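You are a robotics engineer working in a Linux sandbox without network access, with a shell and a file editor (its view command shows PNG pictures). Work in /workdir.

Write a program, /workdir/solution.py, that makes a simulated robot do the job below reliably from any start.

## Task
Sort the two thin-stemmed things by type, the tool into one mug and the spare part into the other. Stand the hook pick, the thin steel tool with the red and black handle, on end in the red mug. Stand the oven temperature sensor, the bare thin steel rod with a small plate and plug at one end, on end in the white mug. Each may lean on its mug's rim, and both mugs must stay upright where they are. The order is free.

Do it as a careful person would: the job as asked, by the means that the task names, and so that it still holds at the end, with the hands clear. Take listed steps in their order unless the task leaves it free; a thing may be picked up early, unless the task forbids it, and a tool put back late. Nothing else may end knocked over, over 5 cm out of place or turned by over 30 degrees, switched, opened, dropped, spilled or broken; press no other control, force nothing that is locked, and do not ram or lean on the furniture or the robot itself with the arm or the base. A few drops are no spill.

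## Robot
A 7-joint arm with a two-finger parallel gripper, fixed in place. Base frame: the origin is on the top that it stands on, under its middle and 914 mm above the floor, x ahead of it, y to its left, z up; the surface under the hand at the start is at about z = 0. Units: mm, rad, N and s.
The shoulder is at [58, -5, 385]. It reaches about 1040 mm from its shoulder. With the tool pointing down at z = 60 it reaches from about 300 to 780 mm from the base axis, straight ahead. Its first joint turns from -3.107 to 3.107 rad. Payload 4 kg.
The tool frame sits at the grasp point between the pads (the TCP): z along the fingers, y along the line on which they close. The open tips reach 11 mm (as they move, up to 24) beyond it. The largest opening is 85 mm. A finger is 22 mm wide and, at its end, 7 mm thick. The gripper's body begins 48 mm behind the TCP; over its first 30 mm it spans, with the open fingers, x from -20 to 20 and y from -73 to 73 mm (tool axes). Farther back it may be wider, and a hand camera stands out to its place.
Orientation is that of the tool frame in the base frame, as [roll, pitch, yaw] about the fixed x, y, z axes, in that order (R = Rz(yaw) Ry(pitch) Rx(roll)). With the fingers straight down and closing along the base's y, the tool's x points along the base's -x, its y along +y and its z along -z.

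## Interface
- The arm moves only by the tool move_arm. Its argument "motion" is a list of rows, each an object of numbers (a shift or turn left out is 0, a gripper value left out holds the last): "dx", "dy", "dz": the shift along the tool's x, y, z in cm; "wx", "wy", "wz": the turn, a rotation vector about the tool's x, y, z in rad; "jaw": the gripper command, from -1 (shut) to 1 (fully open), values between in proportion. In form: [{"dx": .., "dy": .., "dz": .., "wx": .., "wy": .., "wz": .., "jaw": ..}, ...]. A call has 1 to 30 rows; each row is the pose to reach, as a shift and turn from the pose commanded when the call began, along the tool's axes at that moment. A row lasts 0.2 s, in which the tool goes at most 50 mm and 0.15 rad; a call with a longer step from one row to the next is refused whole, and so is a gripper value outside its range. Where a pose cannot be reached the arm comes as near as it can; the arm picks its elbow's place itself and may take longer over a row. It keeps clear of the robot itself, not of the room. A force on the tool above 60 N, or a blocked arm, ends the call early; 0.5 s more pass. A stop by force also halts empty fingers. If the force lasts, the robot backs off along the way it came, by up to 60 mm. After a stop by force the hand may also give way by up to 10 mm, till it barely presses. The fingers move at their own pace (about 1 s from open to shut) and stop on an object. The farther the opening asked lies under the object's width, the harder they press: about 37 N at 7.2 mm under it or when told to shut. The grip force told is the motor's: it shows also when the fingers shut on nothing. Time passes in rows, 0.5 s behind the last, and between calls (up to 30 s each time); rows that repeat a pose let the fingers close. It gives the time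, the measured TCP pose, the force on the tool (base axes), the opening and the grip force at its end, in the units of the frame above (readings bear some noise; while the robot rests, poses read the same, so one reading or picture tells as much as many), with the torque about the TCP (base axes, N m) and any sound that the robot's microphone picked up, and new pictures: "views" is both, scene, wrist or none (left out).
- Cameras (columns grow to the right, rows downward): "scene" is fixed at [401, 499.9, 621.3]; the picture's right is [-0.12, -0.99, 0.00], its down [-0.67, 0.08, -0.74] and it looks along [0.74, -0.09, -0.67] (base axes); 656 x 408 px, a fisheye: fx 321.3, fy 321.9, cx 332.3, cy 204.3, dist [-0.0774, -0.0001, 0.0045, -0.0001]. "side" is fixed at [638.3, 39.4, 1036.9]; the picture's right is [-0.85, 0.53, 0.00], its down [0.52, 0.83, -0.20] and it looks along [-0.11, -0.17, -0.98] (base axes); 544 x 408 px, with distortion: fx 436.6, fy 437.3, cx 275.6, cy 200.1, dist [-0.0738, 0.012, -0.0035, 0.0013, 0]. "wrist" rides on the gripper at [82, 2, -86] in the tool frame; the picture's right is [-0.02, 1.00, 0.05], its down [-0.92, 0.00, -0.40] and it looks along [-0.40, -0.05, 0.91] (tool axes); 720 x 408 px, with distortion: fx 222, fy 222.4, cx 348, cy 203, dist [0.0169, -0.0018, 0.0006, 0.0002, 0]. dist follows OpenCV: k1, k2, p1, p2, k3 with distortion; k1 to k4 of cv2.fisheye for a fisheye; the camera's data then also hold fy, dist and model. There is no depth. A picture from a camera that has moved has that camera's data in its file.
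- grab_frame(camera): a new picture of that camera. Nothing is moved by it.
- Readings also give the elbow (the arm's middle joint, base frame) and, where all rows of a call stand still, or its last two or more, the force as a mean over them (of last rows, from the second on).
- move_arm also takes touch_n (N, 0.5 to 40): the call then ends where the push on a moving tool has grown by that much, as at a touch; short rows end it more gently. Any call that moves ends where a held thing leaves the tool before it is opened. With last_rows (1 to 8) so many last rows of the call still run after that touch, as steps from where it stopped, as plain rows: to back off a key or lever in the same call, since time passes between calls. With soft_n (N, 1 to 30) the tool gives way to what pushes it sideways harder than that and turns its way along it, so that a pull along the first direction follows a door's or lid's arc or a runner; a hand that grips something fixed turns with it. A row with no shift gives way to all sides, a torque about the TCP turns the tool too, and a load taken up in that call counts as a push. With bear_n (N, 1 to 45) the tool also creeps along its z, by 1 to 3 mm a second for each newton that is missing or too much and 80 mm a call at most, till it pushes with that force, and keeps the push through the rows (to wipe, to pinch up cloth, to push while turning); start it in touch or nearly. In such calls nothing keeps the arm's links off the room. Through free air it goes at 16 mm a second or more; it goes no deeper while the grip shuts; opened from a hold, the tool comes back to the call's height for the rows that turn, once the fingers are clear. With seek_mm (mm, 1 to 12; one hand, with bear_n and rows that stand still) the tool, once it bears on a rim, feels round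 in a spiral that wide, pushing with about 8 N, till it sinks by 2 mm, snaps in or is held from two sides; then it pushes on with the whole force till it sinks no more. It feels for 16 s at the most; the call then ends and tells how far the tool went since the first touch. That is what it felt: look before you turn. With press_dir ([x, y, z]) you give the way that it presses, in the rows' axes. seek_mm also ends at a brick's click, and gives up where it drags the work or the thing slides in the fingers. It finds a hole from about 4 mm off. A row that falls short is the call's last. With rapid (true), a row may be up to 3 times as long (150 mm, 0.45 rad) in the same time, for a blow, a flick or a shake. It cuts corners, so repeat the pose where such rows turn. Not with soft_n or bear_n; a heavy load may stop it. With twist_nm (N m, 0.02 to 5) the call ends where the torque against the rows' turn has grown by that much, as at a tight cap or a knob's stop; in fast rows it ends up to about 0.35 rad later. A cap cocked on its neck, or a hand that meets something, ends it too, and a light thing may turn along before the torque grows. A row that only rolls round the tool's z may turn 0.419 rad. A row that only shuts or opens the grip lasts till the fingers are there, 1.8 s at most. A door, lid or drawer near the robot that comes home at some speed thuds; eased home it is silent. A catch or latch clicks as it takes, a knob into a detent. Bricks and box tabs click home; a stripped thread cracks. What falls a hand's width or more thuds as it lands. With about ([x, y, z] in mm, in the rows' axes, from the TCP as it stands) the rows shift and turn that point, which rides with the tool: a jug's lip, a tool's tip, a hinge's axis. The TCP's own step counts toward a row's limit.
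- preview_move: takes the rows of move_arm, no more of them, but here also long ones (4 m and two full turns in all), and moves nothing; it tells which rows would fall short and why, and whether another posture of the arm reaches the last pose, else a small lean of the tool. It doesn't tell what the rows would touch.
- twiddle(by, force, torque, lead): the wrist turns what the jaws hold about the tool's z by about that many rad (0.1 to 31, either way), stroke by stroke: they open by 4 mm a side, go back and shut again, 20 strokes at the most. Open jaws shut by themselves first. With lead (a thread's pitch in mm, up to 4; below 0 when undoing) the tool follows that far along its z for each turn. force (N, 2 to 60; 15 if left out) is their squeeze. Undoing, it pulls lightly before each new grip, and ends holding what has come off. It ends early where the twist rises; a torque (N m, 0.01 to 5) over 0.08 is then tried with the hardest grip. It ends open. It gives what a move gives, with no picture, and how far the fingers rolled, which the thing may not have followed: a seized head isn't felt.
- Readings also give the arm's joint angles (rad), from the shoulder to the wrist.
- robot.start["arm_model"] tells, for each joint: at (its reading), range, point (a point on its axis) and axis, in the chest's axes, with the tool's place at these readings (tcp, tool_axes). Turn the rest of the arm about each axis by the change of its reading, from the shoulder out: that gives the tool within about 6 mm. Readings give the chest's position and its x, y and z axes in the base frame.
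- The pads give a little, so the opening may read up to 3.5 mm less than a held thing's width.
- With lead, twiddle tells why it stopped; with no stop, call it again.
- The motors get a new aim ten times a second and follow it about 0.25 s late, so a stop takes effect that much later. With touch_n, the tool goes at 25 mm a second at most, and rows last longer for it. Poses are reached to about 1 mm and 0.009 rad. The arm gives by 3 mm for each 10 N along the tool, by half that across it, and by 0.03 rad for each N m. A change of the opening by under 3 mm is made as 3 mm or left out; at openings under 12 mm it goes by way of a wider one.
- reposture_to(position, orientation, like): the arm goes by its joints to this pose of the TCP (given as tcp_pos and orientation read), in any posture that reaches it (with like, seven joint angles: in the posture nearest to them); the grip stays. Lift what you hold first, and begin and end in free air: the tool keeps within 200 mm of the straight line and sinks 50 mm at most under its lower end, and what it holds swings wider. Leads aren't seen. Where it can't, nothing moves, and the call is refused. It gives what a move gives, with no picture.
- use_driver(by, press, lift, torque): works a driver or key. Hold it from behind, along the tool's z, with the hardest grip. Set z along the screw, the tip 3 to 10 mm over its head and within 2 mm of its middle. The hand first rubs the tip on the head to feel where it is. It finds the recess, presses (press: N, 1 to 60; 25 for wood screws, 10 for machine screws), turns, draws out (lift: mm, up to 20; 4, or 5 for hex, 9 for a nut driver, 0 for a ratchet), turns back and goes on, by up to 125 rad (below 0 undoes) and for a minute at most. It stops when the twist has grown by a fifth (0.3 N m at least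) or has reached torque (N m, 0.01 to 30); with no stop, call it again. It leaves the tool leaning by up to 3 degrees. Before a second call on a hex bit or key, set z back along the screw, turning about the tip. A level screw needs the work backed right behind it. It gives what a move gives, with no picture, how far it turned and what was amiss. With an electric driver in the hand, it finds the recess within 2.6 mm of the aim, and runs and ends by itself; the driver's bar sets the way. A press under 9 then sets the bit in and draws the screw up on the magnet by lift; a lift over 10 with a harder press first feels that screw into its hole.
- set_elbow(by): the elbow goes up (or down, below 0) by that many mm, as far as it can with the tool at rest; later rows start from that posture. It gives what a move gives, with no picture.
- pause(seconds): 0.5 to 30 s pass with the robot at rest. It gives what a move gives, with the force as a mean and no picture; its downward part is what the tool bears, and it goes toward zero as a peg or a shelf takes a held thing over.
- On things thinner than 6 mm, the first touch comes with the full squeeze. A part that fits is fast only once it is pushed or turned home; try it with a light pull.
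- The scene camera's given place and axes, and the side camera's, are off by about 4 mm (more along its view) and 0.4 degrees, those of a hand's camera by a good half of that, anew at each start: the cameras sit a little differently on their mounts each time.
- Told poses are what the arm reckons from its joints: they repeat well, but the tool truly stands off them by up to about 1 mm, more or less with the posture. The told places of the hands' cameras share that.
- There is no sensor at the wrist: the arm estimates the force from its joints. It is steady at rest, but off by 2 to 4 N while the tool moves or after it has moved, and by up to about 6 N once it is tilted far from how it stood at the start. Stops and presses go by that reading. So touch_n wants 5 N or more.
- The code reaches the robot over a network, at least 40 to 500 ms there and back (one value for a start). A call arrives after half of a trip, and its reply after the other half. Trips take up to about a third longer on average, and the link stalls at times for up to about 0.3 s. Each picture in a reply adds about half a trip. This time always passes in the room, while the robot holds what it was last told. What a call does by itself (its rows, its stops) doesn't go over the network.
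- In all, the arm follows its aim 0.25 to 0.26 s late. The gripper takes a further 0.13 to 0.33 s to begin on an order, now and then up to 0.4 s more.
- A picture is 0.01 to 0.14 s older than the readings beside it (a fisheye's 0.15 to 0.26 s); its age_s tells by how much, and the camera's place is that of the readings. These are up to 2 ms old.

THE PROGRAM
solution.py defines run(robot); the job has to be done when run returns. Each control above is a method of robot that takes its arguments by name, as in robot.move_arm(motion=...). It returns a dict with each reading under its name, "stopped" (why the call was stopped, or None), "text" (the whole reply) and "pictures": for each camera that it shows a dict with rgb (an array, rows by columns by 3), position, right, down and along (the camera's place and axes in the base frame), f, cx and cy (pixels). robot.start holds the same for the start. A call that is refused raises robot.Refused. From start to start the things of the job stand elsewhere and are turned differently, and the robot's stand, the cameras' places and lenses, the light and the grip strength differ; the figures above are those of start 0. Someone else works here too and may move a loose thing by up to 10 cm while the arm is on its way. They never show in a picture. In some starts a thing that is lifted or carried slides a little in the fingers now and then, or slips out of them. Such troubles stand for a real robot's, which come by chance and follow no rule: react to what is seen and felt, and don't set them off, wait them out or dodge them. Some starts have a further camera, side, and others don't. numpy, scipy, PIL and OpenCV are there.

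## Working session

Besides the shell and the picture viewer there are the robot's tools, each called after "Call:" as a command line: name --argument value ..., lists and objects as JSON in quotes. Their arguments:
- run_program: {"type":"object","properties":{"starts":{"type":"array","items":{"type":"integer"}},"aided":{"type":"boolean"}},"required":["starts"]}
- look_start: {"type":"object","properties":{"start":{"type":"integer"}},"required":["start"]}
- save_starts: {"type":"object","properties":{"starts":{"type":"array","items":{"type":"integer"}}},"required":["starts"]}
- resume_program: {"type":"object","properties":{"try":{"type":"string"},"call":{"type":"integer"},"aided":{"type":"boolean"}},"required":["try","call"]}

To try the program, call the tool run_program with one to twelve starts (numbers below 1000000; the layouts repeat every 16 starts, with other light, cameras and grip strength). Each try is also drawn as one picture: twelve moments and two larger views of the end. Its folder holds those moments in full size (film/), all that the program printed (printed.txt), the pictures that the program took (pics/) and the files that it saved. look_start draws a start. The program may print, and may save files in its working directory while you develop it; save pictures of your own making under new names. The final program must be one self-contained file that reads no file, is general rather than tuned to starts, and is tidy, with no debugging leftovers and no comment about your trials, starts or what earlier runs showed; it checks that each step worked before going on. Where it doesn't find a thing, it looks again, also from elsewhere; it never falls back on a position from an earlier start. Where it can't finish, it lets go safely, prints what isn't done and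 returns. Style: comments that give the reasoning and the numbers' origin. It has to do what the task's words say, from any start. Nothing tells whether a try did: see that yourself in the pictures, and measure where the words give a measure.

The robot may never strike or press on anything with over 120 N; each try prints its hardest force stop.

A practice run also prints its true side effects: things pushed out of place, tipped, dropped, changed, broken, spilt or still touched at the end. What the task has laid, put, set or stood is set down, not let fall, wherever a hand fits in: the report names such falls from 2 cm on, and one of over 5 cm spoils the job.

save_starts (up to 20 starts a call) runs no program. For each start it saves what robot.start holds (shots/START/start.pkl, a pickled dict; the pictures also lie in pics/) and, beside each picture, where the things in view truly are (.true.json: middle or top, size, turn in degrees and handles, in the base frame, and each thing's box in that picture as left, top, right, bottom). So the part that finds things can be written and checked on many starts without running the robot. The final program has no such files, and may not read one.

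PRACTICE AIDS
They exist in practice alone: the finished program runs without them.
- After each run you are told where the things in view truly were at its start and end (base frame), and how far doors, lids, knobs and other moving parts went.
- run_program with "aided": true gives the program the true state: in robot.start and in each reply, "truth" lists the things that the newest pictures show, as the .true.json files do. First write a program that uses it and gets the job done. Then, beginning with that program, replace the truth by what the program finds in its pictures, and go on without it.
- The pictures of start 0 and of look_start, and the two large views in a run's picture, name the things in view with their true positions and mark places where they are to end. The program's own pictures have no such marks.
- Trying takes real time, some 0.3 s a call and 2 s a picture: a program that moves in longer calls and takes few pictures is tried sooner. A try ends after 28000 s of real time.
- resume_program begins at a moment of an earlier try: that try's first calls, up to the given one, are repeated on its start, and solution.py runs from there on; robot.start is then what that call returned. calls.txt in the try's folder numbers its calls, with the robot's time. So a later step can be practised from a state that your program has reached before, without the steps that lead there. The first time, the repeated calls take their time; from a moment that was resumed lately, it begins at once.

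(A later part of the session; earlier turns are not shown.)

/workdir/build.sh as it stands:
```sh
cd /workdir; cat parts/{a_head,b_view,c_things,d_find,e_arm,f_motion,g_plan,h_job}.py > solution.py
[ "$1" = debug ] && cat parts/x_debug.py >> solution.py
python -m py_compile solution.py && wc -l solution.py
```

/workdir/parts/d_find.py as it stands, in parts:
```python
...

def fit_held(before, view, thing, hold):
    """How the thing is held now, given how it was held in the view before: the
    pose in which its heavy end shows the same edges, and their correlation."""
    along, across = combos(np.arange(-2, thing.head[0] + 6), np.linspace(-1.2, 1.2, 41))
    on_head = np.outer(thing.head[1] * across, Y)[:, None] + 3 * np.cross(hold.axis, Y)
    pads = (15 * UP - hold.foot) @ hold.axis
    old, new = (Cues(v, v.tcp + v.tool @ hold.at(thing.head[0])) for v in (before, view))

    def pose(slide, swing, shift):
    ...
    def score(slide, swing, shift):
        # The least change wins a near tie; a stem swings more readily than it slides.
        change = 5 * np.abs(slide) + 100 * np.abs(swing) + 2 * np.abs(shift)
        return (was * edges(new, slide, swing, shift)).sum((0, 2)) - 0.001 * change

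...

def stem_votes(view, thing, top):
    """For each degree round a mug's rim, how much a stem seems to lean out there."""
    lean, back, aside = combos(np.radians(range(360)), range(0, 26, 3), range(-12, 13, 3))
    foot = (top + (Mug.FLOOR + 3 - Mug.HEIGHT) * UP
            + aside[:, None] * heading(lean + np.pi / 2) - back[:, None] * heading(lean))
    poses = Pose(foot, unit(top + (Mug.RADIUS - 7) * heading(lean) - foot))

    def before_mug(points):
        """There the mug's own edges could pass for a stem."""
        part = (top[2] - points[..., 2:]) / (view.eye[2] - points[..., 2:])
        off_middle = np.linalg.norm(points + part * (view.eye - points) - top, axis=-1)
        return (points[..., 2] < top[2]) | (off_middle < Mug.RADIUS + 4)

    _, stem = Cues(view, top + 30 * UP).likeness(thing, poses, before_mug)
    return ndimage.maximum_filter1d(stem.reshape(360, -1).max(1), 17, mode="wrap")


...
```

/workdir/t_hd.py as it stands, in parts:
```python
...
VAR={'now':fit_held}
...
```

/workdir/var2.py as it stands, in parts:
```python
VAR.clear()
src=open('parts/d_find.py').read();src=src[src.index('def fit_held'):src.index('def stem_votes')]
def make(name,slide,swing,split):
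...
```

View /workdir/v/a.png

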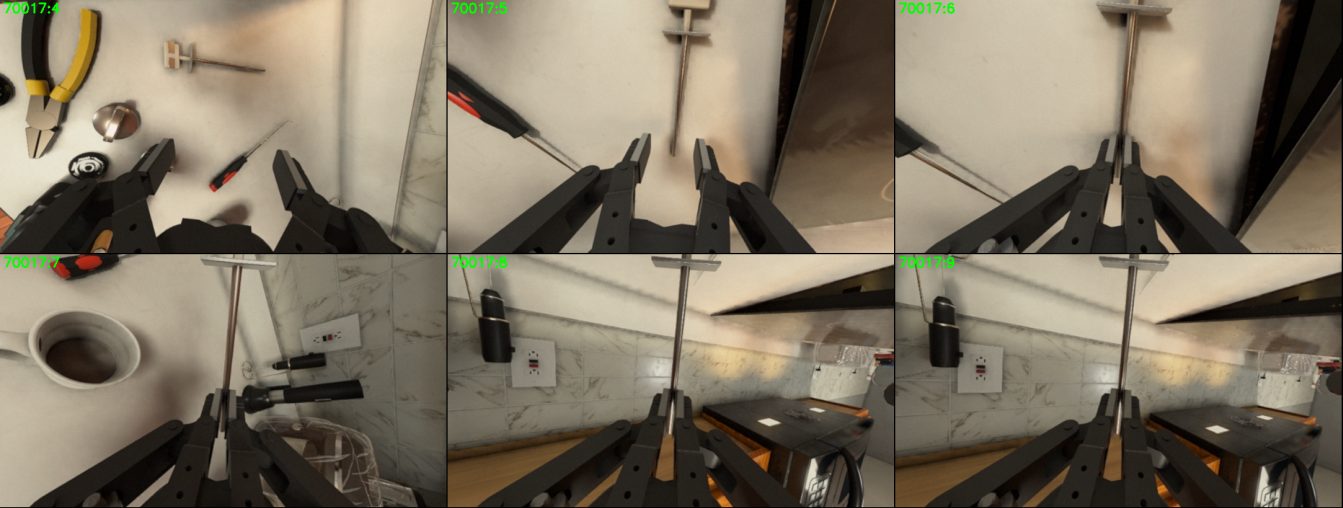

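Call:
run_program --starts '[70017,70022,104,105]' --aided true

```text
start 70017: the program ran to its end; ended at 275 s after 122 calls; force stops 0; side effects: none; picture: runs/033_start70017/film.png
truly, at the start (base frame, mm): hook pick middle [591.0, -237.0, 7.0], turned -75.0 degrees; mug middle [470.0, 67.0, 44.0], turned -167.0 degrees; oven temperature sensor middle [769.0, -226.0, 3.0], turned 68.0 degrees; mug middle [458.0, -78.0, 44.0], turned 59.0 degrees; driver chuck middle [554.0, -16.0, 195.0], turned to -0.0 degrees (shut 0.0, open 360.0); direction switch middle [622.0, 35.0, 171.0], slid to -4.0 (shut -4.0, open 4.0); driver trigger middle [608.0, 20.0, 152.0], slid to -0.0 (shut 0.0, open 7.0); impact driver middle [624.0, 31.0, 137.0], turned -146.0 degrees; battery pack middle [628.0, 34.0, 17.0], turned -146.0 degrees; range knob middle [661.0, -73.0, 11.0], turned -142.0 degrees; battery pack release button middle [674.0, 65.0, 24.0], turned to -0.0 degrees (shut 0.0, open 14.0); knob bezel middle [695.0, 1.0, 1.0], turned -132.0 degrees; range knob middle [738.0, -53.0, 11.0], turned 136.0 degrees
truly, at the end (base frame, mm): hook pick middle [481.0, 37.0, 107.0], turned -102.0 degrees; mug middle [470.0, 67.0, 44.0], turned -167.0 degrees; oven temperature sensor middle [464.0, -120.0, 90.0], turned 119.0 degrees; mug middle [458.0, -78.0, 44.0], turned 59.0 degrees; driver chuck middle [554.0, -16.0, 195.0], turned to -0.0 degrees (shut 0.0, open 360.0); direction switch middle [622.0, 35.0, 171.0], slid to -4.0 (shut -4.0, open 4.0); driver trigger middle [608.0, 20.0, 152.0], slid to -0.0 (shut 0.0, open 7.0); impact driver middle [624.0, 31.0, 137.0], turned -146.0 degrees; battery pack middle [628.0, 34.0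, 17.0], turned -146.0 degrees
truly, parts that move: driver chuck turns from 0 (shut) to 360 (open) degrees: -0 at the start, -0 to -0 on the way, -0 at the end; direction switch slides from -4 (shut) to 4 (open) mm: -4 at the start, -4 to -4 on the way, -4 at the end; driver trigger slides from 0 (shut) to 7 (open) mm: -0 at the start, -0 to -0 on the way, -0 at the end; battery pack release button turns from 0 (shut) to 14 (open) degrees: -0 at the start, -0 to -0 on the way, -0 at the end; pliers handle turns from 0 (shut) to 32 (open) degrees: 0 at the start, 0 to 0 on the way, 0 at the end; plate wall cupboard door turns from 0 (shut) to 105 (open) degrees: 0 at the start, 0 to 0 on the way, 0 at the end; pan drawer slides from 0 (shut) to 400 (open) mm: 0 at the start, 0 to 0 on the way, 0 at the end; frother button slides from 0 (shut) to 2 (open) mm: -0 at the start, -0 to -0 on the way, -0 at the end
Looking again: the oven temperature sensor is not where it was.

start 70022: the program ran to its end; ended at 433 s after 182 calls; force stops 0; side effects: none; picture: runs/033_start70022/film.png
truly, at the start (base frame, mm): hook pick middle [607.0, -252.0, 9.0], turned -93.0 degrees; mug middle [449.0, 51.0, 46.0], turned 118.0 degrees; oven temperature sensor middle [699.0, -297.0, 4.0], turned 67.0 degrees; mug middle [390.0, -102.0, 46.0], turned 159.0 degrees; driver chuck middle [542.0, -40.0, 197.0], turned to -0.0 degrees (shut 0.0, open 360.0); driver trigger middle [593.0, -1.0, 154.0], slid to -0.0 (shut 0.0, open 7.0); impact driver middle [609.0, 11.0, 139.0], turned -143.0 degrees; battery pack middle [612.0, 13.0, 19.0], turned -143.0 degrees; range knob middle [676.0, -118.0, 13.0], turned -132.0 degrees; knob bezel middle [693.0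, -21.0, 3.0], turned -134.0 degrees; range knob middle [734.0, -77.0, 13.0], turned 134.0 degrees
truly, at the end (base frame, mm): hook pick middle [443.0, 2.0, 107.0], turned -120.0 degrees; mug middle [449.0, 51.0, 46.0], turned 118.0 degrees; oven temperature sensor middle [404.0, -135.0, 87.0], turned 90.0 degrees; mug middle [390.0, -102.0, 46.0], turned 159.0 degrees; driver chuck middle [542.0, -40.0, 197.0], turned to -0.0 degrees (shut 0.0, open 360.0); direction switch middle [607.0, 14.0, 173.0], slid to -4.0 (shut -4.0, open 4.0); driver trigger middle [593.0, -1.0, 154.0], slid to -0.0 (shut 0.0, open 7.0); impact driver middle [609.0, 11.0, 139.0], turned -143.0 degrees
truly, parts that move: driver chuck turns from 0 (shut) to 360 (open) degrees: -0 at the start, -0 to -0 on the way, -0 at the end; driver trigger slides from 0 (shut) to 7 (open) mm: -0 at the start, -0 to -0 on the way, -0 at the end; direction switch slides from -4 (shut) to 4 (open) mm: -4 at the start, -4 to -4 on the way, -4 at the end; battery pack release button turns from 0 (shut) to 14 (open) degrees: -0 at the start, -0 to -0 on the way, -0 at the end; microwave start key slides from 0 (shut) to 2 (open) mm: -0 at the start, -0 to -0 on the way, -0 at the end; microwave nine key slides from 0 (shut) to 2 (open) mm: -0 at the start, -0 to -0 on the way, -0 at the end; pliers handle turns from 0 (shut) to 32 (open) degrees: -0 at the start, -0 to -0 on the way, -0 at the end; frother whisk turns from 0 (shut) to 360 (open) degrees: 0 at the start, 0 to 0 on the way, 0 at the end
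Looking again: the fingers missed the oven temperature sensor.
Looking again: the oven temperature sensor slipped out of the fingers.
Looking again: the hook pick slipped out of the fingers.

start 104: the program ran to its end; ended at 322 s after 132 calls; force stops 0; side effects: none; picture: runs/033_start104/film.png
truly, at the start (base frame, mm): hook pick middle [311.0, -602.0, 5.0], turned -130.0 degrees; mug middle [357.0, -297.0, 42.0], turned 123.0 degrees; oven temperature sensor middle [295.0, -735.0, 1.0], turned 60.0 degrees; mug middle [155.0, -470.0, 42.0], turned 45.0 degrees; driver chuck middle [403.0, -415.0, 193.0], turned to -0.0 degrees (shut 0.0, open 360.0); direction switch middle [487.0, -406.0, 169.0], slid to -4.0 (shut -4.0, open 4.0); impact driver middle [487.0, -410.0, 136.0], turned -177.0 degrees; battery pack middle [492.0, -410.0, 15.0], turned -177.0 degrees; range knob middle [442.0, -514.0, 10.0], turned 148.0 degrees; knob bezel middle [510.0, -501.0, -1.0], turned 157.0 degrees; range knob middle [526.0, -582.0, 10.0], turned 97.0 degrees
truly, at the end (base frame, mm): hook pick middle [332.0, -323.0, 103.0], turned -164.0 degrees; mug middle [357.0, -297.0, 42.0], turned 123.0 degrees; oven temperature sensor middle [122.0, -503.0, 84.0], turned 45.0 degrees; mug middle [155.0, -470.0, 42.0], turned 45.0 degrees; direction switch middle [487.0, -406.0, 169.0], slid to -4.0 (shut -4.0, open 4.0); driver trigger middle [468.0, -412.0, 150.0], slid to -0.0 (shut 0.0, open 7.0); driver chuck middle [403.0, -415.0, 193.0], turned to -0.0 degrees (shut 0.0, open 360.0); impact driver middle [487.0, -410.0, 136.0], turned -177.0 degrees; battery pack release button middle [547.0, -407.0, 22.0], turned to -0.0 degrees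 (shut 0.0, open 14.0); battery pack middle [492.0, -410.0, 15.0], turned -177.0 degrees
truly, parts that move: driver chuck turns from 0 (shut) to 360 (open) degrees: -0 at the start, -0 to -0 on the way, -0 at the end; direction switch slides from -4 (shut) to 4 (open) mm: -4 at the start, -4 to -4 on the way, -4 at the end; driver trigger slides from 0 (shut) to 7 (open) mm: -0 at the start, -0 to -0 on the way, -0 at the end; battery pack release button turns from 0 (shut) to 14 (open) degrees: -0 at the start, -0 to -0 on the way, -0 at the end; microwave start key slides from 0 (shut) to 2 (open) mm: -0 at the start, -0 to -0 on the way, -0 at the end; microwave nine key slides from 0 (shut) to 2 (open) mm: -0 at the start, -0 to -0 on the way, -0 at the end; microwave zero key slides from 0 (shut) to 2 (open) mm: -0 at the start, -0 to -0 on the way, -0 at the end; microwave six key slides from 0 (shut) to 2 (open) mm: -0 at the start, -0 to -0 on the way, -0 at the end
Looking again: the fingers missed the oven temperature sensor.

start 105: the program ran to its end; ended at 336 s after 139 calls; force stops 0; side effects: none; picture: runs/033_start105/film.png
truly, at the start (base frame, mm): hook pick middle [648.0, -253.0, 6.0], turned -79.0 degrees; mug middle [507.0, -25.0, 43.0], turned -64.0 degrees; oven temperature sensor middle [745.0, -285.0, 2.0], turned 101.0 degrees; mug middle [443.0, -254.0, 43.0], turned -166.0 degrees; driver chuck middle [543.0, 33.0, 194.0], turned to -0.0 degrees (shut 0.0, open 360.0); impact driver middle [624.0, 11.0, 136.0], turned 165.0 degrees; battery pack middle [629.0, 10.0, 16.0], turned 165.0 degrees; knob bezel middle [739.0, 27.0, 0.0], turned -168.0 degrees; range knob middle [735.0, -60.0, 11.0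], turned -150.0 degrees
truly, at the end (base frame, mm): hook pick middle [462.0, -8.0, 104.0], turned 175.0 degrees; mug middle [506.0, -25.0, 43.0], turned -64.0 degrees; oven temperature sensor middle [467.0, -277.0, 86.0], turned 105.0 degrees; mug middle [443.0, -254.0, 43.0], turned -166.0 degrees; driver chuck middle [543.0, 33.0, 194.0], turned to -0.0 degrees (shut 0.0, open 360.0); driver trigger middle [605.0, 16.0, 151.0], slid to -0.0 (shut 0.0, open 7.0); direction switch middle [626.0, 15.0, 170.0], slid to -4.0 (shut -4.0, open 4.0); impact driver middle [624.0, 11.0, 136.0], turned 165.0 degrees; battery pack middle [629.0, 10.0, 16.0], turned 165.0 degrees
truly, parts that move: driver chuck turns from 0 (shut) to 360 (open) degrees: -0 at the start, -0 to -0 on the way, -0 at the end; direction switch slides from -4 (shut) to 4 (open) mm: -4 at the start, -4 to -4 on the way, -4 at the end; driver trigger slides from 0 (shut) to 7 (open) mm: -0 at the start, -0 to -0 on the way, -0 at the end; microwave start key slides from 0 (shut) to 2 (open) mm: -0 at the start, -0 to -0 on the way, -0 at the end; microwave nine key slides from 0 (shut) to 2 (open) mm: -0 at the start, -0 to -0 on the way, -0 at the end; microwave six key slides from 0 (shut) to 2 (open) mm: -0 at the start, -0 to -0 on the way, -0 at the end; microwave zero key slides from 0 (shut) to 2 (open) mm: -0 at the start, -0 to -0 on the way, -0 at the end; microwave eight key slides from 0 (shut) to 2 (open) mm: -0 at the start, -0 to -0 on the way, -0 at the end
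Looking again: the oven temperature sensor slipped out of the fingers.
Looking again: a move ended early: the held thing left the tool; the commanded pose is now the measured one.
```

```bash
cd /workdir && for r in 70022 104; do grep -B14 -A4 "fingers missed" runs/033_start$r/debug.txt | cut -c1-170; echo; done; grep -E "held|GRIP|STAND|no route" runs/033_start70017/debug.txt | cut -c1-170
```

```text
  fit oven 0.77 [ 695. -290.   14.] 68 
  fit oven 1.08 [ 693. -292.   14.] 67 
  fit hook 1.05 [ 607. -245.   18.] -92 
  fit hook 0.50 [ 854. -217.   18.] 92 
  fit hook 0.63 [ 606. -249.   18.] -93 
  fit hook 1.04 [ 606. -248.   18.] -93 
[4] locate 41.4 real 52 eye [ 677. -272.  270.] w 85.0
  fit oven 0.89 [ 691. -296.   14.] 67 [([699.0, -297.0, 4.0], 67.0, 1)]
  GRIP oven temperature sensor 80 p-15 r0 b5.8 378 5269
[5] take 76.7 real 103 eye [ 740. -271.  128.] w 39.9
  fit oven 0.67 [ 698. -297.   14.] 66 [([699.0, -297.0, 4.0], 67.0, 1)]
  depth 14.0 [1.4, 0.2, 8.5]
[6] take 87.2 real 112 eye [ 749. -272.   78.] w 24.5
  height -2.1 end 864 [-1.0, -1.0]
!! Looking again: the fingers missed the oven temperature sensor. [ 721. -363.   77.]
[7] locate 96.9 real 121 eye [ 700. -301.  250.] w 24.1
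  fit oven 0.93 [ 693. -297.    4.] 67 [([699.0, -297.0, 4.0], 67.0, 1)]
  GRIP oven temperature sensor 80 p-15 r0 b5.8 353 5068
[8] take 129.1 real 170 eye [ 742. -271.  128.] w 39.9

  fit oven 0.80 [ 297. -734.   -1.] 59 
  fit oven 0.67 [ 294. -737.   -1.] 60 
  fit hook 0.46 [ 422. -251.    3.] -51 
  fit hook 0.51 [ 543. -743.    3.] 50 
  fit hook 0.71 [ 310. -607.    3.] -130 
  fit hook 0.97 [ 310. -604.    3.] -130 
[4] locate 34.8 real 42 eye [ 661. -316.  278.] w 85.1
  fit oven 0.59 [ 293. -737.   -1.] 60 [([295.0, -735.0, 1.0], 60.0, 1)]
  GRIP oven temperature sensor 80 p-15 r0 b5.8 159 4930
[5] take 66.0 real 76 eye [ 701. -336.  128.] w 40.0
  fit oven 0.53 [ 293. -732.   -1.] 60 [([295.0, -735.0, 1.0], 60.0, 1)]
  depth 0.1 [0.2, 0.2, 1.8]
[6] take 76.7 real 88 eye [ 698. -331.   88.] w 0.0
  height -6.7 end 906 [-5.0, -5.0]
!! Looking again: the fingers missed the oven temperature sensor. [ 723. -424.   66.]
[7] locate 86.1 real 97 eye [ 725. -358.  177.] w 23.9
  fit oven 0.45 [ 240. -810.   -1.] 61 [([238.0, -814.0, 1.0], 62.0, 1)]
[8] locate 89.7 real 101 eye [ 710. -406.  234.] w 23.9
  fit oven 0.54 [ 240. -813.   -1.] 62 [([238.0, -814.0, 1.0], 62.0, 1)]

  GRIP oven temperature sensor 125 p0 r-4 b4.2 4 5536
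  GRIP oven temperature sensor 125 p0 r0 b5.0 8 4951
  held 0.55 d [-0.5  0.  -2.2] [ 383. -135.  180.] [([377.0, -130.0, 177.0], 135.0, 27)]
  STAND [302.   0.] 36 1317
  held 0.48 d [-0.   0.  -3.7] [ 467. -125.  191.] [([468.0, -127.0, 182.0], 121.0, 77)]
  GRIP hook pick 125 p0 r16 b6.6 24 3927
  no route 0
  held 0.78 d [-0.   0.   1.2] [430.  76. 211.] [([430.0, 75.0, 212.0], -92.0, 15)]
  STAND [257.   0.] 274 867
  held 0.84 d [0.5 0.  1.3] [477.  27. 209.] [([477.0, 27.0, 210.0], -104.0, 72)]
```

```bash
cd /workdir && cat t_hd.py; cat summ.py
```

```text
from dev import *
load_parts(ALL);np.set_printoptions(precision=1,suppress=True,linewidth=200)
from multiprocessing import Pool
VAR={'now':fit_held}
if len(sys.argv)>1: exec(open(sys.argv[1]).read())
def one(run):
    L=log(run);out=[];ref=None
    for k,(tag,name,r,hold,s) in enumerate(L):
        if tag=='take': ref=r;h0=None
        elif tag in('stand','stand.see_mug') and hold:
            th=PICK if r['width']<4.4 else SENSOR;h0=h0 or Pose(*hold);v=View(r);T=[t for t in r['truth'] if t['name']==th.name]
            if not T: continue
            row={}
            for n,f in VAR.items():
                sc,p=f(View(ref),v,th,h0);row[n]=(sc,np.linalg.norm(v.tcp+v.tool@p.at(th.length/2)-T[0]['centre']))
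            out.append((run,k,th.name[0],row))
    return out
R=sum(Pool().map(one,[d[5:] for a in('008','009','010','012','015') for d in sorted(glob.glob(f'runs/{a}*'))],1),[])
for n in VAR:
  for t in 'oh':
    a=np.array([r[3][n] for r in R if r[2]==t]);print(n,t,len(a),'score',np.percentile(a[:,0],[0,10,50]).round(2).tolist(),'err',np.percentile(a[:,1],[50,90,100]),[(r[0][9:],r[1],round(r[3][n][1])) for r in R if r[2]==t and r[3][n][1]>7])
import sys,glob,re
for d in sorted(glob.glob(f'runs/{sys.argv[1]}*'),key=lambda p:int(p.split('start')[1])):
    o=[];tag=''
    for l in open(d+'/debug.txt'):
        w=l.split()
        if l[0]=='[': w=w if w[1][0].isalpha() else w[:1]+['']+w[1:];tag=w[1];k=w[0];last=w
        elif w[0]=='fit' and tag=='locate' and l.strip()[-1]==']': o.append('L'+w[2])
        elif w[0]=='fit' and tag=='take': o.append('H'+w[2])
        elif w[0]=='GRIP': o.append(f'<{w[1][0]}{w[-6]} {w[-5]} {w[-4]} c{w[-1]}>')
        elif w[0]=='depth': o.append('d'+w[1])
        elif w[0]=='held': o.append('h'+w[1])
        elif w[0]=='stem': o.append('s'+w[1][:3])
        elif w[0] in('LAY','STAND','DRAW'): o.append(w[0]+w[-1])
        elif w[0]=='!!': o.append(f'!{k}'+next((x for x in('slip','missed','not where','left the') if x in l),l[17:70])+re.sub(r'[ .]+',',',l[l.rindex('['):].strip()))
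        elif w[0] in('no','MOVED','go') or w[0]=='STOP' and 'left the' not in l: o.append(l.strip()[:70])
        elif w[0]=='rims' and tag=='survey': o.append('SURVEY')
        elif w[0]=='rims' and w[1]=='[]': o.append('norim')
    print(d[5:],f'{last[2]}s real{last[4]}:',*o)
```

```bash
cd /workdir && export OMP_NUM_THREADS=1 OPENBLAS_NUM_THREADS=1 && sed -i "s/'012','015')/'012','015','033')/; s/Pool()/Pool(2)/" t_hd.py && cat > var_p.py <<'E'
src=open('parts/d_find.py').read();src=src[src.index('def fit_held'):src.index('def stem_votes')]
for k in (1,2,3):
    g=dict(globals());exec(src.replace('5 * np.abs(slide)',f'{k} * np.abs(slide)'),g);VAR[k]=g['fit_held']
g=dict(globals());exec(src.replace('5 * np.abs(slide)','0.3 * slide**2'),g);VAR['sq']=g['fit_held']
E
time python t_hd.py var_p.py
```

```text
now o 86 score [0.26, 0.34, 0.52] err [2.4 6.1 9.7] [('4', 7, 7), ('4', 8, 9), ('53', 34, 7), ('105', 13, 9), ('70017', 10, 9), ('70017', 11, 10), ('70022', 16, 8), ('70022', 17, 9)]
now h 79 score [0.55, 0.65, 0.77] err [3.3 4.9 7.6] [('53', 26, 8), ('53', 27, 7)]
1 o 86 score [0.29, 0.35, 0.52] err [ 2.9  7.8 24.4] [('7', 13, 10), ('4', 7, 7), ('4', 8, 9), ('53', 11, 24), ('53', 13, 24), ('53', 34, 7), ('105', 13, 9), ('70017', 10, 9), ('70017', 11, 10), ('70022', 16, 8), ('70022', 17, 9)]
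1 h 79 score [0.55, 0.66, 0.78] err [ 3.1  4.9 10.9] [('15', 20, 11), ('53', 26, 8), ('53', 27, 7)]
2 o 86 score [0.29, 0.34, 0.52] err [ 2.7  7.8 24.4] [('7', 13, 9), ('4', 7, 7), ('4', 8, 9), ('53', 11, 24), ('53', 13, 24), ('53', 34, 7), ('105', 13, 9), ('70017', 10, 9), ('70017', 11, 10), ('70022', 16, 8), ('70022', 17, 9)]
2 h 79 score [0.55, 0.66, 0.78] err [3.1 4.8 7.6] [('53', 26, 8), ('53', 27, 7)]
3 o 86 score [0.26, 0.34, 0.52] err [2.5 6.9 9.7] [('7', 13, 8), ('4', 7, 7), ('4', 8, 9), ('53', 34, 7), ('105', 13, 9), ('70017', 10, 9), ('70017', 11, 10), ('70022', 16, 8), ('70022', 17, 9)]
3 h 79 score [0.55, 0.66, 0.78] err [3.2 4.9 7.6] [('53', 26, 8), ('53', 27, 7)]
sq o 86 score [0.27, 0.35, 0.52] err [2.7 6.9 9.7] [('7', 13, 7), ('4', 7, 7), ('4', 8, 9), ('53', 34, 7), ('105', 13, 9), ('70017', 10, 9), ('70017', 11, 10), ('70022', 16, 8), ('70022', 17, 9)]
sq h 79 score [0.55, 0.66, 0.78] err [3.1 4.7 7.6] [('13', 38, 7), ('53', 26, 8), ('53', 27, 7)]
real	3m14.774s
user	5m42.038s
sys	0m35.818s
```

```bash
cd /workdir && bash build.sh && cp solution.py good_v2.py && grep -c -i -E "truth|debug|open\(|imwrite|pickle" solution.py; awk 'length>100' solution.py | wc -l
```

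```text
1573 solution.py
0
0
```

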